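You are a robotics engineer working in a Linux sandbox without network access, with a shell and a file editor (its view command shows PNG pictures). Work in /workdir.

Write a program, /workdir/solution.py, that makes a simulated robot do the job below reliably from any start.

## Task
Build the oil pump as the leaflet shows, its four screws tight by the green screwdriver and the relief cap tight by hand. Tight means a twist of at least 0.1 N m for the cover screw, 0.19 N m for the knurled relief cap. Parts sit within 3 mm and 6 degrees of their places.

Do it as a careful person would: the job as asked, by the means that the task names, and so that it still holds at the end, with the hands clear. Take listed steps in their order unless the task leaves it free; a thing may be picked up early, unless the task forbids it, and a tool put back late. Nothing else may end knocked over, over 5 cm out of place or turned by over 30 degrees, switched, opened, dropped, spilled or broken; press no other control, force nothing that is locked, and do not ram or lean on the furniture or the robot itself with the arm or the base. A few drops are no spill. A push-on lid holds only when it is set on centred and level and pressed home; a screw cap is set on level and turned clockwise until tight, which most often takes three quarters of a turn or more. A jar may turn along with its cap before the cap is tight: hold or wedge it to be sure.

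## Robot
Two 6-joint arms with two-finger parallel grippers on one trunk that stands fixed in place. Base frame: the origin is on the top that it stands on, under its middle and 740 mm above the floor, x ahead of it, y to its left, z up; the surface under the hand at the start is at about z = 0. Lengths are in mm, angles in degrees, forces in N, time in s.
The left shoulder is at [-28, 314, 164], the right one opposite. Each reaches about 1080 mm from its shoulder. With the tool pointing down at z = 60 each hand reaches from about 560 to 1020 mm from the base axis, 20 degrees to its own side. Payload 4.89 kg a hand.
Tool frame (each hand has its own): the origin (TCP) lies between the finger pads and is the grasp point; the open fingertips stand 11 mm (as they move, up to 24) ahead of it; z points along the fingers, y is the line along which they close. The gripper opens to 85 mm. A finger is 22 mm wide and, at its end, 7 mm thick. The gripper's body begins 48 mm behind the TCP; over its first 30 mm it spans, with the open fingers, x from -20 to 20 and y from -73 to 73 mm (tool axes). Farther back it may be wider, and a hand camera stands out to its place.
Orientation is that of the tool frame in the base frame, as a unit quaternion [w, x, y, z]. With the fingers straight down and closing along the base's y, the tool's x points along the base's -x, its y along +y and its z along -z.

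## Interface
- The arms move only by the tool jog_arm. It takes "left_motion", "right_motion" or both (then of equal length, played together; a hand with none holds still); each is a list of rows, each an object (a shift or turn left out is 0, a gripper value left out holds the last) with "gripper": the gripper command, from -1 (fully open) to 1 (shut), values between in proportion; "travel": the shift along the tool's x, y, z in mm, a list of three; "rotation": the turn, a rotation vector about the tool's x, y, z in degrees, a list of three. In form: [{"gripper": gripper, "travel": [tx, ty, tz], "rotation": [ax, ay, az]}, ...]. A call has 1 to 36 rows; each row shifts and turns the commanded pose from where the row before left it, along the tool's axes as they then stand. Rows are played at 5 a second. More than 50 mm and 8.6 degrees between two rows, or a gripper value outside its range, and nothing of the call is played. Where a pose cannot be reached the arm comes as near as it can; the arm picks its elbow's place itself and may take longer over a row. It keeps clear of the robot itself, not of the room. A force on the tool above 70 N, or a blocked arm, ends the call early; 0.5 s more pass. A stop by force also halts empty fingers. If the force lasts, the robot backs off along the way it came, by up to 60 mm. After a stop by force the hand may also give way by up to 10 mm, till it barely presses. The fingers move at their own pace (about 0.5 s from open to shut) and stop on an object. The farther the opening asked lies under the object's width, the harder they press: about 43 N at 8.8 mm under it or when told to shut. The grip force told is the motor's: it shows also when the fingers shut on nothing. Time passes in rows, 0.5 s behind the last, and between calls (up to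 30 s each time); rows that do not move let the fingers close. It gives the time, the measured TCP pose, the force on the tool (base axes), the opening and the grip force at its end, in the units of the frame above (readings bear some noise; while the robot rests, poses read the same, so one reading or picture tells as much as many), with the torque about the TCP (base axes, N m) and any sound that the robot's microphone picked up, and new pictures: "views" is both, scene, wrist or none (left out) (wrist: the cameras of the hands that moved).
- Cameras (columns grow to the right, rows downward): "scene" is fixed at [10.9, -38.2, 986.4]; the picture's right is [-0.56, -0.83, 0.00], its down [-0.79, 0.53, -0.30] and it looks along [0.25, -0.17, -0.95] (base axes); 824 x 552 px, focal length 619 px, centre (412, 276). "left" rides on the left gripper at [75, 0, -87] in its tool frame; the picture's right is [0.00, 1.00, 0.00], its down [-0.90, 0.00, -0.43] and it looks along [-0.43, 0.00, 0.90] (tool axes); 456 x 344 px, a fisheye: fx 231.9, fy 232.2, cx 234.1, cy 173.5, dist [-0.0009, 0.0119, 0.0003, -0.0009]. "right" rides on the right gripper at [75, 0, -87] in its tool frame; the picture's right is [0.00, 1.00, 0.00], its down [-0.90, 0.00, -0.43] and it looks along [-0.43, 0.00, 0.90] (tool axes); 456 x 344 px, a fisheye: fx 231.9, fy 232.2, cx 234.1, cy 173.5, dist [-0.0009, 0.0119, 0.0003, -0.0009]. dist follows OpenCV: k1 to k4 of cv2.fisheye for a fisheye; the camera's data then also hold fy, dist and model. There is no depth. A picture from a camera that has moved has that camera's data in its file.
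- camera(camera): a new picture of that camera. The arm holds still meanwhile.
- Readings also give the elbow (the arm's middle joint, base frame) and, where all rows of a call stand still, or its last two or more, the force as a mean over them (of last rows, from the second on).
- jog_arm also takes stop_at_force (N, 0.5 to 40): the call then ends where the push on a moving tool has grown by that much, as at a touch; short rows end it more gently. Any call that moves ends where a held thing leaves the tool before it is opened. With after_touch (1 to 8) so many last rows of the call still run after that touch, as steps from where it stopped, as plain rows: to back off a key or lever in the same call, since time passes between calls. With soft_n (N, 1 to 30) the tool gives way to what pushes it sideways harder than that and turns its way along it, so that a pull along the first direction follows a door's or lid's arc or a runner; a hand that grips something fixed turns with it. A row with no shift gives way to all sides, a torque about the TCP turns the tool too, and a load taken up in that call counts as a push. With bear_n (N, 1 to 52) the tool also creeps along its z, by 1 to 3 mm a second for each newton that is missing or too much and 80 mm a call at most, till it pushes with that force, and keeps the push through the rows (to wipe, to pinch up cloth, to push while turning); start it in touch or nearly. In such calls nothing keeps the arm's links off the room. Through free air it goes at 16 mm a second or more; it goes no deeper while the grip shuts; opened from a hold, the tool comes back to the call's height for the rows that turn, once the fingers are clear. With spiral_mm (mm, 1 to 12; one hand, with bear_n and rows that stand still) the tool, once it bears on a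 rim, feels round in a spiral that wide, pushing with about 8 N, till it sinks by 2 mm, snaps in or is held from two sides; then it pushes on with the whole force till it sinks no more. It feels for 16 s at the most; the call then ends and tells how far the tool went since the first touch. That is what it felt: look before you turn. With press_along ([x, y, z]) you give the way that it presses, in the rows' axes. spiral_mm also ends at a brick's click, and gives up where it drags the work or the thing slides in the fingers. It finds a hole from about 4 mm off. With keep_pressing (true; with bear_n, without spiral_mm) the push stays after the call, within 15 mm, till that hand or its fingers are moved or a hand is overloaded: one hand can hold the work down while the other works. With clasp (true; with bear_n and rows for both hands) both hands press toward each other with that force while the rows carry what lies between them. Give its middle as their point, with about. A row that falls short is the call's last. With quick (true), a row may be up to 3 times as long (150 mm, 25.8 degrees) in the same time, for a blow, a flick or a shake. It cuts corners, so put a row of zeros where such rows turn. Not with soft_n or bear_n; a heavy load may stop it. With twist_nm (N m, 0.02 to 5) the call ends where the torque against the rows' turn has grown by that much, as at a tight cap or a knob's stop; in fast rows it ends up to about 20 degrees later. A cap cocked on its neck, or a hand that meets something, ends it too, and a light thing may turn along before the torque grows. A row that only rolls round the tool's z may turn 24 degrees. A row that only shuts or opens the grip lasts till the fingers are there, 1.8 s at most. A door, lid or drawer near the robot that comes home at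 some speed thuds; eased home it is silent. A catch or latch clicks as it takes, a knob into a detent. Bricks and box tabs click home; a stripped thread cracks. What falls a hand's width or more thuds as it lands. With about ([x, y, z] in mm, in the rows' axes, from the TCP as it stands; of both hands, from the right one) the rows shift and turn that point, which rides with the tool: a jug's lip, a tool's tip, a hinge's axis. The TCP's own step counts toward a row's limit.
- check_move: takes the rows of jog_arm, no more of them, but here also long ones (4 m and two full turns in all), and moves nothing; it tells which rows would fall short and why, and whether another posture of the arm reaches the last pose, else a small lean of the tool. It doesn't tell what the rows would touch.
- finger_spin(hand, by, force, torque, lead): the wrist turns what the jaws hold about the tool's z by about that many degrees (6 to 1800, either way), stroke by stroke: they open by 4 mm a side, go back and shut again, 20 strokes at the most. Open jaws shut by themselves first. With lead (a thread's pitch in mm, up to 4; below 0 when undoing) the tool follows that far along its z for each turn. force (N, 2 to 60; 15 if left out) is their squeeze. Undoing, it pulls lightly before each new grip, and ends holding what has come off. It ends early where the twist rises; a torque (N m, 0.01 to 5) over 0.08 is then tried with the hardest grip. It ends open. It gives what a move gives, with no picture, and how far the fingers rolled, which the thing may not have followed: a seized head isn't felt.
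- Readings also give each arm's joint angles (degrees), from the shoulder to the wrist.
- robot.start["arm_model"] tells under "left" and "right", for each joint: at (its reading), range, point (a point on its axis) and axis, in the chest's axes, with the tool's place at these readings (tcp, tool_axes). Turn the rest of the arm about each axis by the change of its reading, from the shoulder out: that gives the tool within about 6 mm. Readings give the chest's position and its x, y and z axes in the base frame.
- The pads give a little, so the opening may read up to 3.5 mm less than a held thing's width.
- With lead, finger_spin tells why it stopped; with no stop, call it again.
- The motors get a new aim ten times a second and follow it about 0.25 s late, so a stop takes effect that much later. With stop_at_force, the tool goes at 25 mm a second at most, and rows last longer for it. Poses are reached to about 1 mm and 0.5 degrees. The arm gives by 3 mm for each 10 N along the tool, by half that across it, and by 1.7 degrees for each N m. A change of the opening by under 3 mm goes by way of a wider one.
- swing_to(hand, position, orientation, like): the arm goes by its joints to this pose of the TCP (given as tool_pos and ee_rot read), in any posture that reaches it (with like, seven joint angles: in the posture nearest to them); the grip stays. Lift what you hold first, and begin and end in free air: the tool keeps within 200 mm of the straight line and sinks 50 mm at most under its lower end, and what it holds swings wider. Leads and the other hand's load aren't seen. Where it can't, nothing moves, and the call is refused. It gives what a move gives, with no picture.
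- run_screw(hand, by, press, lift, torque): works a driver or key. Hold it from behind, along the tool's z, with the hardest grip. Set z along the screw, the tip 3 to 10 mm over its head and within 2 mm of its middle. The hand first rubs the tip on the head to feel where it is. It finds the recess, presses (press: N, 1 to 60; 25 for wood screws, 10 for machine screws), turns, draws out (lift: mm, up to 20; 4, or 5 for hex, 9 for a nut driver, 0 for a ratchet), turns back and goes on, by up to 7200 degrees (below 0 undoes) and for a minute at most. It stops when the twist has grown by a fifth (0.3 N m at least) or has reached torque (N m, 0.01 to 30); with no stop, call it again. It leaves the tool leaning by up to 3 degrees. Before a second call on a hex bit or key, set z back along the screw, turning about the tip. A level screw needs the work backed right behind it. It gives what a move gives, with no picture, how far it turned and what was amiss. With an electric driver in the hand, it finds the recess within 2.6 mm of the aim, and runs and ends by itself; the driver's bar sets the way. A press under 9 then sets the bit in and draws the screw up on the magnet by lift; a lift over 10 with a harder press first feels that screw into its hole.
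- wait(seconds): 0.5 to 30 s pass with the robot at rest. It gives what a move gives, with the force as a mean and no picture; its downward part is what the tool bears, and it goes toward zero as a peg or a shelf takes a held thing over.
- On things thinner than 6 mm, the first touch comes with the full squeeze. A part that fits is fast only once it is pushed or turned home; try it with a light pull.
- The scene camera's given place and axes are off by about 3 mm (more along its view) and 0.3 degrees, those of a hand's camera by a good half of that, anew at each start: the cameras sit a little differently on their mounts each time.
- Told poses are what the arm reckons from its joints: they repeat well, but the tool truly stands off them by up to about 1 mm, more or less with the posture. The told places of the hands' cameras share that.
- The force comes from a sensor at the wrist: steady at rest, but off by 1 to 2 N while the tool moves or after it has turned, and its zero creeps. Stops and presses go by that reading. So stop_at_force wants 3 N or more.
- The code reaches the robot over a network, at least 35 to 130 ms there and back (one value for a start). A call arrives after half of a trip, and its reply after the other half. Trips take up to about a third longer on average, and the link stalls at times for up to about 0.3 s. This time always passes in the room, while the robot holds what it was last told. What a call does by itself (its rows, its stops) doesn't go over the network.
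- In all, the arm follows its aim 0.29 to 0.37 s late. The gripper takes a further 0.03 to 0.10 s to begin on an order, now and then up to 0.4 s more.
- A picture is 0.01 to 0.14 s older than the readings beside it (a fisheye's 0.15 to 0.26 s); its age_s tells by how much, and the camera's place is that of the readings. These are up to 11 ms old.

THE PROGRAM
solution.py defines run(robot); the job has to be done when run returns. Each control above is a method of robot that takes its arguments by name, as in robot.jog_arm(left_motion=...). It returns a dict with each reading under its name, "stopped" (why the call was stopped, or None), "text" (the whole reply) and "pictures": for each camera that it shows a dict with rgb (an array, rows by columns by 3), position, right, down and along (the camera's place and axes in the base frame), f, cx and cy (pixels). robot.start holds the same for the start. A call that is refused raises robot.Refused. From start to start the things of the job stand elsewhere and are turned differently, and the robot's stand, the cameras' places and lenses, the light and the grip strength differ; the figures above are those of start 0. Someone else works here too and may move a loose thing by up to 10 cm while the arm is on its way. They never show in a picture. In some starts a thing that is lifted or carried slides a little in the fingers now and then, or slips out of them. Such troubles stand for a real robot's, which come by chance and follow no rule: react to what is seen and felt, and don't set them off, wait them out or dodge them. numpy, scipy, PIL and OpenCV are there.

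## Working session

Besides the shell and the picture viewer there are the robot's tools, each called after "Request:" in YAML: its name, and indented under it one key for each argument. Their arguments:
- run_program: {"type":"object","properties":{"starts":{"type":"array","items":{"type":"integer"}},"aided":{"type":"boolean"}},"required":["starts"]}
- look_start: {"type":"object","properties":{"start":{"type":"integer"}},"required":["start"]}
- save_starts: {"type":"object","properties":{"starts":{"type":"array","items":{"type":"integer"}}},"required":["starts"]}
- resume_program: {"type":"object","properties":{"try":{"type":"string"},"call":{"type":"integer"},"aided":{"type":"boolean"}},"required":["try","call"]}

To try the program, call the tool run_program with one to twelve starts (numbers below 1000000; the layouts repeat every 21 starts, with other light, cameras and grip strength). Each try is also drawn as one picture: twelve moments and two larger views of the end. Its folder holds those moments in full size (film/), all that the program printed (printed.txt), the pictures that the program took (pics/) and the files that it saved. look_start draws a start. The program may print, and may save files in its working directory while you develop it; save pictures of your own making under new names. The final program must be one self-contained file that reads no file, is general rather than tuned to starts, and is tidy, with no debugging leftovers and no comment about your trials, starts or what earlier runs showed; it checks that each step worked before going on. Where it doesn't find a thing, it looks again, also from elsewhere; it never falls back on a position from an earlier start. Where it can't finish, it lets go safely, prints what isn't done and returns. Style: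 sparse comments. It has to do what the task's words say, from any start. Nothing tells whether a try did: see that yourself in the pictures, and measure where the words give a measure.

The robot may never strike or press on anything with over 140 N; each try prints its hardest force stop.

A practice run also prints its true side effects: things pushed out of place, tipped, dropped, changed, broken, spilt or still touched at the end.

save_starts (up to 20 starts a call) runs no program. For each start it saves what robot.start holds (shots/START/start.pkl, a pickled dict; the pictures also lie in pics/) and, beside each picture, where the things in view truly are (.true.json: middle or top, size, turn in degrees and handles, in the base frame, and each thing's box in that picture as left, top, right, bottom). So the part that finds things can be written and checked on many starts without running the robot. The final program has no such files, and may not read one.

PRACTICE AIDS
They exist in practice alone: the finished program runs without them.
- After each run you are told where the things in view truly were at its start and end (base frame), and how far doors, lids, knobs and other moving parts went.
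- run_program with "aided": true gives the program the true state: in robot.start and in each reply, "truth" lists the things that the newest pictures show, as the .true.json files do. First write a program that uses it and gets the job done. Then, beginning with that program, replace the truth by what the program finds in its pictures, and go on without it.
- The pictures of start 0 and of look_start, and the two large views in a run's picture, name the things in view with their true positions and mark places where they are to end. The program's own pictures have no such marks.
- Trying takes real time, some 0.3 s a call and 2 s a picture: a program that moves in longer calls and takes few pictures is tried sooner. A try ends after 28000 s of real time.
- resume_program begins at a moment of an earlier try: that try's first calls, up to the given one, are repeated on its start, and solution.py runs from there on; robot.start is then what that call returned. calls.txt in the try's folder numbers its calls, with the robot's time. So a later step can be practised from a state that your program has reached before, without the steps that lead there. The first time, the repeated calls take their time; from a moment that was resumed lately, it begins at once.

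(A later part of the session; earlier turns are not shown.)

```bash
cd /workdir; cat src/50_view.py src/52_edges.py
```

```text
# ---------------------------------------------------------------- pictures

class View:
    """A picture with its camera's pose, and which of its pixels the robot leaves free."""

    def __init__(self, rig, picture, hand=None):
        self.hand = hand
        self.told = pose(picture["position"], np.column_stack([picture[k] for k in ("right", "down", "along")]))
        self.T = self.told @ rig.mount.get(hand, pose())
        self.focal = np.array([picture["f"], picture.get("fy", picture["f"])])
        self.centre = np.array([picture["cx"], picture["cy"]])
        self.dist = picture.get("dist")
        self.rgb = cv2.GaussianBlur(picture["rgb"], (0, 0), 0.6)
        self.shape = self.rgb.shape[:2]
        self.backdrop = None
        self.free = norm(self.pixels() - self.centre) < (1.02 * self.focal[0] if hand else 1e3)
        for side in HANDS:
            T, capsules = links(side, rig.q(side))
            balls = rig.hand_balls(side, load=None)
            if side == hand:
                balls = balls[balls[:, 2] > -90]
            arm = [[*p, r, 0] for a, b, r in capsules for p in np.linspace(a[0], b[0], int(norm(b - a)[0] / 25) + 2)]
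            balls[:, :3] = carry(T[0], balls[:, :3])
            self.free &= ~self.cover_balls(np.vstack([balls, arm]), 3.0)
            if rig.load[side]:
                hidden = np.zeros(self.shape, np.uint8)
                for outline in rims_of(rig.load[side][0].kind, 3.0):
                    self.paint(hidden, carry(T[0] @ rig.load[side][1], outline), 1)
                self.free &= hidden == 0

    @property
    def eye(self):
        return self.T[:3, 3]

    def pixels(self):
        return np.moveaxis(np.indices(self.shape, np.float32)[::-1], 0, -1)

    def project(self, points, T=None):
        T = self.T if T is None else T
        p = (points - T[:3, 3]) @ T[:3, :3]
        r = np.hypot(p[..., 0], p[..., 1]) + 1e-9
        off_axis = np.minimum(np.arctan2(r, p[..., 2]), 1.5)
        if self.dist is None:
            spread = np.tan(off_axis)
        else:
            spread = off_axis * np.polyval([*self.dist[::-1], 1], off_axis ** 2)
        return self.centre + self.focal * p[..., :2] * (spread / r)[..., None]

    def cast(self, points, level=0.0):
        """Where the lines of sight through points meet a level plane."""
        return self.eye + (points - self.eye) * (self.eye[2] - level) / np.maximum(self.eye[2] - points[..., 2:], 20)

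    def floor(self):
        """Where each pixel's line of sight meets the table."""
        flat = (self.pixels() - self.centre) / self.focal
        spread = norm(flat) + 1e-9
        off_axis = spread / np.polyval([*self.dist[::-1], 1], spread ** 2)
        rays = np.dstack([flat * (np.sin(off_axis) / spread)[..., None], np.cos(off_axis)]) @ self.T[:3, :3].T
        return self.eye + rays * self.eye[2] / np.maximum(-rays[..., 2:], 1e-3)

    def paint(self, image, points, value):
        """Fills the outline of a convex set of points."""
        points = points[angle(points - self.eye, self.T[:3, 2]) < 84]
        if len(points) > 2:
            cv2.fillConvexPoly(image, cv2.convexHull(np.int32(self.project(points) * 16)), value, shift=4)

    def sample(self, image, uv):
        flat = np.asarray(uv, np.float32).reshape(-1, 2)
        rows = np.resize(flat, (len(flat) // 1024 + 1, 1024, 2))
        values = cv2.remap(image, rows, None, cv2.INTER_LINEAR)
        return values.reshape(-1, *image.shape[2:])[:len(flat)].reshape(*uv.shape[:-1], *image.shape[2:])

    def cover_balls(self, balls, margin):
        mask = np.zeros(self.shape, np.uint8)
        to, radius = balls[:, :3] - self.eye, balls[:, 3] + margin
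        keep = (norm(to) > radius) & (angle(to, self.T[:3, 2]) < 100)
        to, half = unit(to[keep]), np.arcsin(radius[keep] / norm(to[keep]))[:, None, None]
        u = unit(np.cross(to, self.T[:3, 0] + 0.3 * self.T[:3, 1]))
        a = np.linspace(0, 2 * np.pi, 16, endpoint=False)[:, None]
        cone = np.cos(half) * to[:, None] + np.sin(half) * (np.cos(a) * u[:, None] + np.sin(a) * np.cross(to, u)[:, None])
        for outline in self.project(self.eye + cone):
            cv2.fillPoly(mask, [np.round(outline).astype(np.int32)], 1)
        return mask > 0


def lattice(low, high, step, z=0.0):
    x, y = (np.arange(a, b, step, dtype=float) for a, b in zip(low, high))
    return np.stack(np.broadcast_arrays(x[:, None], y, float(z)), -1)


def tints(rgb):
    """Brightness, red against green, and green against blue, on a log scale."""
    return np.log(rgb + np.float32(6)) @ np.array([[0.3, 1, 0], [0.5, -1, 1], [0.2, 0, -1]], np.float32)


def guess_station(views):
    """Where the red plate and the two racks stand on the green mat, and how plainly."""
    floor, stencil = lattice((0, -1100), (700, 600), 4, 10), lattice((-120, -340), (120.1, 280), 4, 3)
    plate, rack, rack2 = (Thing(k, pose()).distance(stencil) for k in ("base", "gear rack", "pin rack"))
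    fixed = np.minimum(plate, np.minimum(rack, rack2))
    ring = (plate < 0) & (Thing("base", pose()).distance(stencil + 15 * Z) > 4)
    band = (fixed > 4) & (fixed < 35)
    score = 0
    for view in views:
        tint = tints(view.rgb)
        green = (tint[..., 2] * 0.3 - tint[..., 1])[view.free & (tint[..., 0] > 3)]
        mat = np.median(tint[view.free & (tint[..., 0] > 3)][green > np.percentile(green, 85)], 0)
        tint = tint - mat
        is_mat = (tint[..., 1] < 0.11) & (np.abs(tint[..., 2]) < 0.2)
        is_red = (tint[..., 1] > 0.55) & (tint[..., 2] < 0.25)
        uv = view.project(floor)
        for mask, weights in ((2 * is_mat - 1, band - 1.0 * (fixed < 0)), (is_red, 5.0 * ring - 2 * band)):
            seen = view.sample((mask * view.free).astype(np.float32), uv)
            score = score + cv2.matchTemplate(seen, weights.astype(np.float32), cv2.TM_CCORR)
    i, j = np.unravel_index(score.argmax(), score.shape)
    rival = np.where(norm(np.moveaxis(np.indices(score.shape), 0, -1) - [i, j]) > 15, score, 0).max()
    return shift(*(floor[i, j] - stencil[0, 0])[:2]), score[i, j] - rival


# ---------------------------------------------------------------- fitting models to edges

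RAY_STEPS = np.array([1.5, 3, 5, 8, 12, 17, 23, 30, 38, 48, 60, 75])[:, None]
PROFILE = np.arange(-8, 8.1, 0.5)


def edges(thing, eye, others=()):
    """Points and directions of the edges that show from eye."""
    step = 1.2 + (thing.high - thing.low).max() / 70
    local = carry(inv(thing.T), eye)
    points, directions = [], []
    for solid in [*thing.solids, *HOLES.get(thing.kind, ())]:
        x, y, z, radius, _, half, corner = solid
        ring, normals = rim(solid, step)
        for level in {z - half, z + half}:
            points.append(ring + level * Z)
            directions.append(np.cross(Z, normals))
        to = (local - [x, y, 0]) * [1, 1, 0]
        if half and corner == radius < norm(to):
            for sign in (-1, 1):
                out = carry(turn(Z, sign * np.degrees(np.arccos(radius / norm(to)))), radius * unit(to))
                levels = np.arange(z - half + step / 2, z + half, step)[:, None]
                points.append(out + [x, y, 0] + levels * Z)
                directions.append(Z + 0 * levels)
    points, directions = carry(thing.T, np.vstack(points)), np.vstack(directions) @ thing.T[:3, :3].T
    rays = points[:, None] + RAY_STEPS * unit(eye - points)[:, None]
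    shown = thing.distance(rays).min(1) > -0.15
    for other in others:
        if other is not thing and other.distance(thing.middle) < thing.radius + 70:
            shown[shown] = other.distance(rays[shown]).min(1) > 0
    return points[shown], directions[shown]


def edge_offsets(view, points, directions, width):
    """Per edge point: its pixel and normal, the offset of the picture's edge along that, and its strength."""
    uv = view.project(points)
    along = view.project(points + 0.1 * directions) - uv
    normals = unit(along[:, ::-1] * [1, -1])
    profile = view.sample(view.rgb, uv[:, None] + PROFILE[:, None] * normals[:, None]).astype(np.float32)
    slope = norm((profile[:, 2:] - profile[:, :-2]) / (profile.mean(1, keepdims=True) + 25)) ** 2
    pull = slope * np.exp(-0.5 * (PROFILE[1:-1] / width) ** 2)
    total = pull.sum(1) + 1e-9
    offsets = pull @ PROFILE[1:-1] / total
    free = np.minimum(*(view.sample(view.free.view(np.uint8), uv + s * 2 * normals) for s in (-1, 1)))
    strength = total / width / (total / width + 0.04) * np.minimum(norm(along) / 0.1, 2) / 2
    return uv, normals, offsets, strength * free


def nudge(amounts):
    return pose(amounts[:3]) @ turn(amounts[3:])


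def edge_equations(view, thing, width, moves, others=()):
    """Weighted pixel offsets of the thing's edges, and how each of the small moves changes them."""
    points, directions = edges(thing, view.eye, others)
    if not len(points):
        return np.zeros((0, len(moves))), np.zeros(0)
    uv, normals, offsets, strength = edge_offsets(view, points, directions, width)
    weight = np.sqrt(strength / (1 + (offsets / (0.6 * width)) ** 2))
    slopes = np.stack([dot(view.project(carry(move, points)) - uv, normals) for move in moves], 1)
    return slopes * weight[:, None], offsets * weight


def solve(equations, spreads, drift):
    """The least-squares step; spreads is how far each unknown may stray, drift how far it has."""
    A, b = (np.concatenate(part) for part in zip(*equations))
    prior = 4.0 / np.square(spreads)
    return np.linalg.solve(A.T @ A + np.diag(prior), A.T @ b - prior * drift)


def calibrate(rig, views):
    """Fits the station's place and both camera mounts to the edges of the pump base."""
    steps = np.eye(6)
    spreads = np.array([30, 30, 0.5, 0.05, 0.05, 0.2] + [2, 2, 2, 0.25, 0.25, 0.25] * 2)
    rough, drift = rig.station, np.zeros(18)
    for width in (5, 5, 4, 4, 3, 3, 2, 2, 1.5, 1.5, 1.2, 1.2, 1, 1, 1, 1):
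        base, equations = Thing("base", rig.station), []
        for view in views:
            moves = [base.T @ nudge(s) @ inv(base.T) for s in steps]
            moves += [view.T @ inv(nudge(s * (view.hand == hand))) @ inv(view.T) for hand in HANDS for s in steps]
            equations.append(edge_equations(view, base, width, moves))
        drift += 1.4 * solve(equations, spreads, drift)
        rig.station = rough @ nudge(drift[:6])
        rig.mount = {hand: nudge(drift[6 * i + 6:6 * i + 12]) for i, hand in enumerate(HANDS)}
        for view in views:
            view.T = view.told @ rig.mount[view.hand]


def fit_edges(thing, views, spreads, others=(), frame=np.eye(4), widths=(2, 2, 1.5, 1.5, 1.2, 1.2, 1, 1)):
    """Moves the thing onto its edges; spreads says how far it may shift and turn about frame's axes."""
    rough, drift = thing.T, np.zeros(6)
    pivot = pose(thing.middle, frame[:3, :3])
    moves = [pivot @ nudge(step) @ inv(pivot) for step in np.eye(6)]
    for width in widths:
        drift += 1.4 * solve([edge_equations(v, thing, width, moves, others) for v in views], spreads, drift)
        thing.T = pivot @ nudge(drift) @ inv(pivot) @ rough
    return drift


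def support(thing, view, moves, others=()):
    """How plainly the view shows the thing's edges after each of the moves."""
    points, directions = edges(thing, view.eye, others)
    turns = moves[:, :3, :3].transpose(0, 2, 1)
    points = points @ turns + moves[:, None, :3, 3]
    uv = view.project(points)
    along = view.project(points + 0.1 * directions @ turns) - uv
    weight = np.minimum(norm(along) / 0.1, 2) * view.sample(view.free.view(np.uint8), uv)
    contrasts = []
    for step in (1.3 * unit(along[..., ::-1] * [1, -1]), 1.3 * unit(along)):
        a, b = (view.sample(view.rgb, uv + s * step).astype(np.float32) for s in (-1, 1))
        change = norm((a - b) / ((a + b) / 2 + 25))
        contrasts.append(change / (change + 0.2))
    return ((contrasts[0] - contrasts[1]) * weight).sum(1) / (weight.sum(1) + 10)
```

```bash
cd /workdir; cat src/53_find.py src/55_look.py
```

```text
# ---------------------------------------------------------------- finding parts by their outlines

# Mean and spread of the tints of each surface, taken against those of the mat.
PAINTS = {
    "bright": ((0.55, 0.14, -0.16), (0.45, 0.06, 0.06)), "mirror": ((-0.4, 0.12, -0.06), (0.5, 0.07, 0.08)),
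    "black": ((-1.5, 0.12, -0.12), (0.5, 0.1, 0.11)), "sheen": ((-0.7, 0.22, -0.12), (0.4, 0.06, 0.07)),
    "brass": ((0.2, 0.21, 0.08), (0.45, 0.07, 0.1)), "gold": ((-0.2, 0.53, 0.87), (0.6, 0.15, 0.28)),
    "gleam": ((0.6, 0.24, 0.3), (0.4, 0.13, 0.28)), "blue": ((-0.3, -0.38, -0.65), (0.7, 0.16, 0.2)),
    "green": ((0.1, -0.28, 0.38), (0.35, 0.11, 0.12)),
}
STEEL, DARK, BRONZE = ("bright", "mirror"), ("black", "sheen"), ("gold", "gleam")
LOOKS = {
    "dowel": [STEEL], "housing": [("blue",)], "drive": [STEEL] * 3, "idler": [STEEL, DARK, STEEL],
    "cover": [("bright",)], "bush": [BRONZE] * 2, "screw": [("brass",)] * 2, "piston": [STEEL],
    "spring": [("gold",)], "cap": [BRONZE], "driver": [DARK, STEEL, ("green",), DARK, ("green",)],
}
COUNTS = dict.fromkeys(LOOKS, 1) | {"dowel": 2, "bush": 2, "screw": 4}
MAT, LINE, PLATE, RACK, BLOCK = range(1, 6)
FACES = {("base", 0): BLOCK, ("base", 1): PLATE, ("gear rack", 0): RACK, ("pin rack", 0): RACK}
MARKS = {"base": [slab(7.5, 43, 7, 7, -41, corner=0)],
         "gear rack": [rod(4, 16, 17, 44, 120), rod(4, 16, 17, -64, 240)],
         "pin rack": [rod(4, 12, 13, 39, -299), rod(4, 12, 13, -59, -161)]}
LEAN = turn(Y, 26.8)
DRIVER_SPINE = np.array([(z, 3) for z in range(0, 100, 15)] + [(116, 12.5), (140, 14.7), (160, 15.7), (180, 15), (194, 13)])
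SOCKETS = [("dowel", (-40, -173 - 38 * i, 4)) for i in range(2)] + [("screw", (20, -173 - 38 * i, 4)) for i in range(4)]


def density(tint, mean, spread):
    spread = np.float32(spread)
    return np.exp(-0.5 * np.square((tint - np.float32(mean)) / spread) @ np.ones(3, np.float32)) / spread.prod(-1)


def fixed(rig):
    return [t for t in rig.things if t.built or t.kind not in LOOKS]


def loose(rig):
    held = [load[0] for load in rig.load.values() if load]
    return [t for t in rig.things if t.kind in LOOKS and not t.built and t not in held]


def ground_labels(rig, view):
    """Which fixed surface each pixel would show with no part in the way; 0 where that is not known."""
    x, y, _ = np.moveaxis(carry(inv(rig.station), view.floor()), -1, 0)
    labels = np.select([(np.abs(x + 10) > 290) | (y < -377) | (y > 480), np.abs(y - 300) > 8.5, np.abs(y - 300) < 3.5],
                       [0, MAT, LINE]).astype(np.uint8)
    solids = [(solid[2] + solid[5], FACES.get((thing.kind, i), 0), thing.T, solid) for thing in fixed(rig)
              for i, solid in enumerate([*thing.solids, *HOLES.get(thing.kind, ()), *MARKS.get(thing.kind, ())])]
    for _, label, T, solid in sorted(solids, key=lambda s: s[0] + s[2][2, 3] - 0.1 * bool(s[1])):
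        rims = ends(solid, 1 + max(solid[3:5]) / 6, 2.5)
        view.paint(labels, carry(T, np.linspace(*rims, int(solid[5] / 25) + 2).reshape(-1, 3)), 0)
        if label:
            view.paint(labels, carry(T, ends(solid, 6, -2.0)[1]), label)
    return labels * view.free


def local_mean(tint, where, spread):
    """The tint of a surface as it varies across the picture, leaving out whatever lies on it."""
    small, where = tint[1::3, 1::3], where[1::3, 1::3]
    mean = np.broadcast_to(np.median(small[where], 0), small.shape)
    for blur, slack in ((13, 1.7), (4.5, 1.3)):
        weight = np.float32(where & (norm((small - mean) / spread) < slack))[..., None]
        sums = cv2.GaussianBlur(np.dstack([(small - mean) * weight, weight]), (0, 0), blur)
        mean = mean + sums[..., :3] / (sums[..., 3:] + 0.01)
    return cv2.resize(mean, tint.shape[1::-1])


def read_backdrop(rig, view):
    """Per pixel: the tints against the mat, how well the fixed surface explains them, and if that is known."""
    labels, tint = ground_labels(rig, view), tints(view.rgb)
    if np.count_nonzero(labels == MAT) < 400:
        return np.zeros((*view.shape, 5), np.float32)
    mat = local_mean(tint, labels == MAT, (0.7, 0.07, 0.12))
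    noise = np.sqrt(1 + np.square(30 * np.exp(-tint[..., :1])) * np.float32([0, 1, 1]))
    change, known = tint - mat, labels == MAT
    for label, spread in ((LINE, (1, 3, 6)), (PLATE, (1.5, 4, 1.3)), (RACK, (1, 1, 1)), (BLOCK, (1, 1, 1))):
        where = labels == label
        if where[1::3, 1::3].sum() > 15:
            own = local_mean(tint, where, np.multiply(spread, (0.35, 0.07, 0.12)))
            change[where], noise[where] = (tint - own)[where], noise[where] * spread
            known |= where
    fit = density(change, 0, noise * (0.1, 0.027, 0.03))
    fit += 0.4 * density(change, (-0.45, 0.01, 0), noise * (0.4, 0.04, 0.05))
    return np.dstack([tint - mat, np.log(fit + 1e-3) * view.free, known]).astype(np.float32)


def shadow(image, view, outlines, origin, cell, values=itertools.repeat(1)):
    """Draws solids as the view casts them on the level of origin; image rows go along x."""
    for points, value in zip(outlines, values):
        spots = (view.cast(points, origin[2]) - origin)[:, 1::-1] / cell
        cv2.fillConvexPoly(image, cv2.convexHull(np.int32(spots * 16)), value, shift=4)


@functools.cache
def rims_of(kind, grow=0.0):
    return [ends(solid, max(solid[3:5]) / 2.5, grow).reshape(-1, 3) for solid in SHAPES[kind]]


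def evidence(rig, view, plane, others, looks=(None,)):
    """Over a lattice: where the view tells anything, then per look how much it speaks for a new part (-1 to 1)."""
    if view.backdrop is None:
        view.backdrop = read_backdrop(rig, view)
    values = view.sample(view.backdrop, view.project(plane))
    tint, ground = values[..., :3], np.exp(values[..., 3])
    taken = np.zeros(ground.shape, np.uint8)
    for other in others:
        outlines = [carry(other.T, r) for r in rims_of(other.kind, 1.0)]
        shadow(taken, view, outlines, plane[0, 0], plane[1, 0, 0] - plane[0, 0, 0])
    known = np.float32((ground > 60) | ((values[..., 4] > 0.99) & (taken == 0)))
    if looks[0] is None:
        odds = [25 / ground]
    else:
        fits = {name: density(tint, *paint) for name, paint in PAINTS.items()}
        rival = ground / 3 + 0.06 * sum(fits.values()) + 1
        odds = [(np.max([fits[name] for name in look], 0) + 1) / rival for look in looks]
    return np.array([known] + [np.clip(np.log(o) / 2.3, -1, 1) * known for o in odds], np.float32)


def sharpness(view, points):
    """Pixels per square millimetre of a level plane at points."""
    to = view.eye - points
    return (view.focal[0] / norm(to)) ** 2 * np.clip(unit(to)[..., 2], 0, 1)


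def best_views(views, point, count=6):
    """The sharpest views of point, from different sides as far as possible."""
    ring = point + 12 * np.vstack([np.eye(3), -np.eye(3)])
    worth = np.array([sharpness(v, point) * v.sample(v.free.view(np.uint8), v.project(ring)).mean() ** 2 for v in views])
    sides, chosen = np.array([v.eye - point for v in views]), []
    while len(chosen) < count and worth.max() > 0.12:
        chosen.append(views[worth.argmax()])
        worth = worth * np.minimum(angle(sides, sides[worth.argmax()]) / 25, 1)
    return chosen


def match(rig, views, kind, centre, reach, turns, levels, others):
    """The part's best pose near centre; turns are its attitudes and levels the heights of its lowest point."""
    part = Thing(kind, pose())
    middle, cell = part.middle, max(part.radius / (26 if reach < 10 else 16), 0.9)
    looks = list(dict.fromkeys(LOOKS[kind]))
    holes = [ends(hole, 6)[1] for hole in HOLES.get(kind, ()) if hole[3] > 8]
    rims = [r - middle for r in rims_of(kind, -0.5 * cell) + holes]
    marks = np.array([looks.index(look) + 1 for look in LOOKS[kind]] + [0] * len(holes))
    rests = -((np.vstack(rims_of(kind)) - middle) @ turns[:, 2, :3].T).min(0)
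    steps = np.arange(-int(reach / cell), int(reach / cell) + 1) * cell
    spots = np.stack(np.meshgrid(centre[0] + steps, centre[1] + steps, levels, indexing="ij"), -1).reshape(-1, 3)
    half = reach + 1.35 * part.radius + 14
    plane = lattice(centre[:2] - half, centre[:2] + half, cell, centre[2])
    maps = []
    for view in views:
        layers = evidence(rig, view, plane, others, looks)
        layers[1:] -= 0.08 * (1 - layers[0])
        maps.append(layers * np.float32(np.minimum(sharpness(view, plane), 1.5) * cell ** 2))

    def total(k, places, area=False):
        result, anchor = 0, places.mean(0)
        outlines = [anchor + carry(turns[k], r) for r in rims]
        for view, layers in zip(views, maps):
            seen = view.cast(anchor, centre[2])
            size = int(np.abs(view.cast(np.vstack(outlines), centre[2]) - seen).max() / cell) + 1
            order = np.argsort([r[0, 2] * dot(turns[k][:3, 2], view.eye - anchor) for r in rims])
            stencil = np.zeros((2 * size + 1,) * 2, np.uint8)
            shadow(stencil, view, [outlines[i] for i in order], seen - size * cell * (X + Y), cell, marks[order].tolist())
            sums = sum(cv2.filter2D(layers[0 if area else i], -1, np.float32(stencil == i), borderType=cv2.BORDER_CONSTANT)
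                       for i in range(1, len(layers)))
            result = result + view.sample(sums, (view.cast(places, centre[2]) - plane[0, 0])[:, 1::-1] / cell)
        return result

    scores = np.array([total(k, spots + rest * Z) for k, rest in enumerate(rests)])
    k, i = np.unravel_index(scores.argmax(), scores.shape)
    place = spots[i] + rests[k] * Z
    part.T = pose(place) @ turns[k] @ pose(-middle)
    part.score = float(scores[k, i])
    part.quality = part.score / (total(k, place[None], True)[0] + 30)
    return part


def attitudes(kind):
    """Groups of attitudes in which a part may rest; the first is the usual one."""
    if kind in PLATES:
        return [np.array([turn(Z, yaw) for yaw in range(0, 180, 10)])]
    if kind == "driver":
        return [np.array([turn(Z, yaw) @ turn(Y, 86.5) for yaw in range(0, 360, 8)])]
    tilts = {"drive": (41, 69.5, 90, 108), "idler": (41, 70, 90, 120.5), "bush": (72, 90), "screw": (86,)}
    yaws = range(0, 360 if kind in tilts else 180, 20)
    groups = [[pose()]] + [[turn(Z, yaw) @ turn(Y, tilt) for yaw in yaws] for tilt in tilts.get(kind, (90,))]
    return [np.array(group) for group in groups + [[DOWN]] * (kind in ("bush", "screw"))]


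def lowest(thing):
    return carry(thing.T, np.vstack(rims_of(thing.kind)))[:, 2].min()


def upright(part):
    return angle(part.axis, Z) < 3


def support_levels(rig, point, reach):
    """Heights on which a part near point may rest."""
    solids = [(t.T, s) for t in rig.things if t.built or t.kind in MARKS for s in t.solids if min(s[3:5]) > 8]
    return sorted({0} | {round(T[2, 3] + s[2] + s[5]) for T, s in solids
                         if (np.abs(carry(inv(T), point) - s[:3])[:2] < s[3:5] + reach).all()})


def gap_to(part, things):
    skin = carry(part.T, part.skin(4))
    return min(t.distance(skin).min() for t in things)


def polish(rig, views, part, others):
    """Betters a rough match by a finer search and then by the part's edges."""
    R, level, things = pose(R=part.T[:3, :3]), lowest(part), others + fixed(rig)
    turns, levels, spreads = [R], [level], [3, 3, 0.01, 0.01, 0.01, 0.01]
    if part.kind in PLATES:
        turns, spreads[5] = [turn(Z, yaw) @ R for yaw in range(-6, 7, 2)], 3
    elif not upright(part):
        turns, spreads[5] = [turn(Z, yaw) @ R for yaw in range(-12, 13, 3)], 2
        if gap_to(part, things) < 2:
            turns = [T @ turn(Y, lean) for T in turns for lean in (-12, -6, 0, 6, 12)]
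            levels, spreads = np.unique(np.clip(level + np.arange(-4, 5, 2.0), 0, None)), [2, 2, 1, 2, 2, 2]
    part = match(rig, views, part.kind, part.middle, 6, np.array(turns), levels, others)
    fit_edges(part, views, spreads, things)
    part.found = rig.now["time"]
    return part


def identify(rig, views, seed, area, others):
    """The part that best explains a blob of that area at seed, or None."""
    def worth(part):
        prior = (1 if upright(part) else 0.93) * (1 if missing(rig, part.kind) else 0.85)
        return part.score * max(part.quality, 0) ** 0.3 * prior

    patch = lattice(seed[:2] - 6, seed[:2] + 6.1, 1.5, seed[2])
    found = []
    for kind, looks in LOOKS.items():
        if kind == "driver" or sum(t.kind == kind and t.built for t in rig.things) == COUNTS[kind]:
            continue
        hints = [np.maximum(evidence(rig, v, patch, others, looks)[1:].max(0), 0).mean() for v in views]
        model = Thing(kind, pose())
        if np.mean(hints) > 0.08 and area > 0.2 * model.volume ** (2 / 3):
            levels = support_levels(rig, seed, model.radius / 2)
            for turns in attitudes(kind):
                part = match(rig, views, kind, seed, 0.8 * model.radius + 5, turns, levels, others)
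                if part.distance(seed) < 12 and part.quality > 0.15:
                    found.append(part)
    found = sorted(found, key=worth, reverse=True)[:4]
    found = [polish(rig, views, part, others) for part in found if worth(part) > 0.75 * worth(found[0])]
    sunk = {part: -min(gap_to(part, [t for t in rig.things if t.built or t.kind in MARKS]), 0) for part in found}
    found = [part for part in found if part.quality > 0.22 and sunk[part] < (4.5 if part.quality > 0.5 else 2.5)]
    return max(found, key=lambda part: worth(part) * (1 - 0.03 * sunk[part]), default=None)


def votes(rig, views, plane, others, look=None):
    """Over a lattice: how far the views agree that something not yet explained is there (-1 to 1)."""
    sums = np.zeros((2, *plane.shape[:2]), np.float32)
    for view in views:
        sharp = np.minimum(sharpness(view, plane), 1)
        rows, columns = (np.flatnonzero((sharp > 0.25).any(axis)) for axis in (1, 0))
        if len(rows) > 1 and len(columns) > 1:
            window = np.s_[rows[0]:rows[-1] + 1, columns[0]:columns[-1] + 1]
            sums[:, window[0], window[1]] += evidence(rig, view, plane[window], others, [look]) * sharp[window]
    return sums[1] / (sums[0] + 0.25)


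def trace_driver(rig, views, collar, butt):
    """The driver whose handle runs between these points, at rest where the views show its shaft."""
    hub, tilt = pose((collar + butt) / 2) @ turn(Z, heading(butt - collar)), angle(butt - collar, Z)
    shaft = Thing("driver", hub @ turn(Y, tilt) @ shift(z=-155), SHAPES["driver"][:3])
    near = list(dict.fromkeys(best_views(views, hub[:3, 3], 4) + best_views(views, shaft.middle, 4)))
    poses = (hub @ np.array([shift(0, y, z) for y in (-2.5, 0, 2.5) for z in range(-15, 10, 2)])[:, None, None]
             @ np.array([turn(Z, yaw) for yaw in np.arange(-9, 9.1, 0.7)])[:, None]
             @ np.array([turn(Y, tilt + a) for a in np.arange(-18, 18.1, 1.5)]) @ shift(z=-155)).reshape(-1, 4, 4)
    gaps = rig.room_distance(poses[:, None, :3, 3] + DRIVER_SPINE[:, :1] * poses[:, None, :3, 2]) - DRIVER_SPINE[:, 1]
    unrest = np.abs(gaps[:, :-3].min(1)) + np.abs(gaps[:, -3:].min(1))
    calm = np.argsort(unrest)[:900]
    scores = sum((support(shaft, view, poses[calm] @ inv(shaft.T)) for view in near), -0.06 * unrest[calm])
    driver = Thing("driver", poses[calm[scores.argmax()]])
    fit_edges(driver, near, [3, 3, 0.01, 0.01, 0.01, 2], rig.things, widths=(4, 3, 3, 2, 2, 1.5, 1.5, 1.2))
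    seen = match(rig, near, "driver", driver.middle, 0, pose(R=driver.T[:3, :3])[None], [lowest(driver)], loose(rig))
    driver.quality, driver.found = seen.quality, rig.now["time"]
    return scores.max() + driver.quality, driver


def find_driver(rig, views, low, high):
    """The driver as a list of one or none, found by the two green ends of its handle."""
    planes = np.array([lattice(low, high, 4.0, z) for z in range(6, 95, 8)])
    green = np.maximum([votes(rig, views, plane, loose(rig), ("green",)) for plane in planes], 0)
    blurred = ndimage.gaussian_filter(green, (0.8, 1.5, 1.5), mode="constant")
    peaks = (blurred == ndimage.maximum_filter(blurred, 7)) & (blurred > 0.12)
    spots = []
    for peak in planes[peaks][np.argsort(-blurred[peaks])[:5]]:
        weight = green * np.exp(-0.5 * (norm(planes - peak) / 13) ** 2)
        spots.append(np.tensordot(weight, planes, 3) / weight.sum())
    traced = [trace_driver(rig, views, a, b) for a, b in itertools.permutations(spots, 2) if abs(norm(a - b) - 80) < 16]
    return [driver for _, driver in sorted(traced, key=lambda t: t[0]) if driver.quality > 0.2][-1:]


def seeds(rig, views, low, high, others):
    """Points at which most views show something not yet explained, and the area of it; the largest first."""
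    planes = [lattice(low, high, 2.0, z) for z in (9, 20, 32, 43)]
    maps = [cv2.GaussianBlur(votes(rig, views, plane, others), (0, 0), 0.8) for plane in planes]
    best = np.max(maps, 0)
    blobs = ndimage.label(best > 0.3)[0]
    areas = 4 * np.bincount(blobs.ravel())
    bulk = cv2.GaussianBlur(np.maximum(best, 0), (0, 0), 3) * (best > 0.4)
    peaks = np.argwhere((bulk == ndimage.maximum_filter(bulk, 7)) & (bulk > 0))
    level = np.argmax([cv2.GaussianBlur(m, (0, 0), 2) for m in maps], 0)
    return [(planes[level[i, j]][i, j], areas[blobs[i, j]]) for i, j in sorted(peaks, key=lambda p: -bulk[tuple(p)])]


def place_leaflet(rig, views):
    """The leaflet's pose, from where the mat is hidden."""
    stencil = np.pad(np.full((12, 210), -1, np.float32), ((12, 0), (15, 15)), constant_values=1)
    plane = carry(rig.station, lattice((130, -370), (300, 330), 2.0))
    seen = np.max([-evidence(rig, v, plane, ())[1] * (sharpness(v, plane) > 0.15) for v in views], 0)
    options = []
    for yaw in range(-10, 11):
        turned = cv2.warpAffine(stencil, cv2.getRotationMatrix2D((119.5, 11.5), yaw, 1) + [[0, 0, 0], [0, 0, 22]], (240, 68))
        score = cv2.matchTemplate(np.pad(np.maximum(seen, 0) - np.float32(0.5), ((22, 22), (0, 0))), turned, cv2.TM_CCORR)
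        i, j = np.unravel_index(score.argmax(), score.shape)
        options.append((score[i, j], pose(plane[i + 12, j + 120]) @ turn(Z, yaw) @ LEAN))
    return max(options, key=lambda option: option[0])[1]


def discover(rig, views, low, high):
    """Adds the parts that the views show between two corners and that are not yet known."""
    if missing(rig, "driver"):
        rig.things += find_driver(rig, views, low - 100, high + 100)
    for kind, place in SOCKETS:
        part = Thing(kind, rig.station @ pose(place))
        near = best_views(views, part.middle)
        inside = (low < part.middle[:2]).all() and (part.middle[:2] < high).all()
        if inside and len(near) > 1 and all(t.distance(part.middle) > 3 for t in loose(rig)):
            part = match(rig, near, kind, part.middle, 1, pose()[None], [part.T[2, 3]], loose(rig))
            if part.quality > -0.2:
                rig.things.append(polish(rig, near, part, loose(rig)))
    for _ in range(2):
        count = len(rig.things)
        for seed, area in seeds(rig, views, low, high, loose(rig)):
            near, others = best_views(views, seed), [t for t in loose(rig) if t.distance(seed) < 170]
            patch = lattice(seed[:2] - 2, seed[:2] + 2.1, 1.0, seed[2])
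            known, odds = sum((evidence(rig, v, patch, others).mean((1, 2)) for v in near), np.zeros(2))
            part = identify(rig, near, seed, area, others) if known > 1.3 and odds > 0.35 * known else None
            if part:
                rig.things.append(part)
        if len(rig.things) == count:
            break
    # Upright bare steel mirrors the mat and shows only faintly.
    for kind in ("dowel", "piston"):
        faint = []
        for seed, area in seeds(rig, views, low, high, loose(rig)) if missing(rig, kind) else ():
            near = best_views(views, seed)
            if len(near) > 2 and area < 500:
                part = match(rig, near, kind, seed, 9, pose()[None], support_levels(rig, seed, 0)[-1:], loose(rig))
                if part.quality > -0.2 and gap_to(part, rig.things) > 0.5:
                    faint.append(polish(rig, near, part, loose(rig)))
        rig.things += sorted(faint, key=lambda part: part.quality)[-1:]


# ---------------------------------------------------------------- looking

SIGHT = carry(turn(Y, 7), GAZE)
LOOK_TURNS = np.array([turn(Z, yaw) @ DOWN @ turn(Y, pitch) @ turn(X, lean) for yaw in range(0, 360, 30)
                       for pitch, lean in ((0, 0), (-15, 0), (15, 0), (-30, 0), (0, -25), (0, 25), (15, -40), (15, 40))])


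def snap(rig, hand):
    rig.read(rig.robot.wait(seconds=0.5))
    return View(rig, rig.robot.camera(camera=hand)["pictures"][hand], hand)


def sees(view, point, reach):
    around = view.project(point + 14 * np.vstack([np.eye(3), -np.eye(3)]))
    to = view.eye - point
    return norm(to) < reach and angle(to, Z) < 52 and view.sample(view.free.astype(np.float32), around).min() > 0.9


def novelty(directions, known):
    """By how many degrees each direction differs from the nearest known one."""
    return angle(directions[:, None], np.array([-Z, *known])).min(1)


def look(rig, point, distance, known=(), hands=HANDS):
    """A picture of point from a side that is not yet known, or None."""
    tools = LOOK_TURNS.copy()
    backs = -tools[:, :3, :3] @ SIGHT
    tools[:, :3, 3] = point + distance * backs - tools[:, :3, :3] @ CAMERA
    sight = point + np.linspace(0.2, 0.85, 9)[:, None] * distance * backs[:, None]
    fresh = novelty(backs, known)
    usable = (fresh > 17) & (rig.room_distance(sight).min(1) > 8) & (height(tools, gripper_balls(85)) > CRUISE)
    options = []
    for rank, hand in enumerate(hands):
        q = joints(hand, tools)
        good = usable & (spare_room(rig, hand, [(tools, rig.hand_balls(hand))]) > 8)
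        for i in np.flatnonzero(good):
            capsules = links(hand, q[i])[1] + links(OTHER[hand], rig.q(OTHER[hand]))[1][:2]
            if capsule_distance(sight[i][None], capsules).min() > 15:
                travel = norm((q[i] - rig.q(hand)) * SWEEP)
                slant = abs(angle(backs[i], Z) - 28)
                options.append((min(fresh[i], 45) - 0.08 * travel - 0.6 * slant - 22 * rank, hand, tools[i]))
    for _, hand, T in sorted(options, key=lambda option: -option[0])[:3]:
        try:
            if rig.load[hand] is None and rig.opening[hand] < 85:
                rig.go(hand, T)
                if rig.clearance(hand, rig.q(hand), gripper_balls(85))[0] > 5:
                    rig.set_opening(hand, 85)
            else:
                rig.go(hand, T)
            return snap(rig, hand)
        except Setback:
            continue
    return None


def look_round(rig, point, distance, count, views=(), hands=HANDS):
    """Adds to views until count of them show point from different sides."""
    views, known = list(views), []
    for view in views:
        if sees(view, point, 1.45 * distance) and novelty((view.eye - point)[None], known)[0] > 22:
            known.append(view.eye - point)
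    while len(known) < count:
        view = look(rig, point, distance, known, hands) or look(rig, point, 1.35 * distance, known, hands)
        if view is None:
            break
        views.append(view)
        known.append(view.eye - point)
    return views


def survey_views(rig):
    views = []
    for i, y in enumerate(np.linspace(-345, 290, 7)):
        for x in np.linspace(-190, 190, 4)[::1 - i % 2 * 2]:
            point = carry(rig.station, [x, y, 20])
            if min(norm((point - SHOULDER * m)[:2]) for m in MIRROR.values()) > 95 and norm(point[:2]) > 75:
                views = look_round(rig, point, 255, 3, views)
    return views
```

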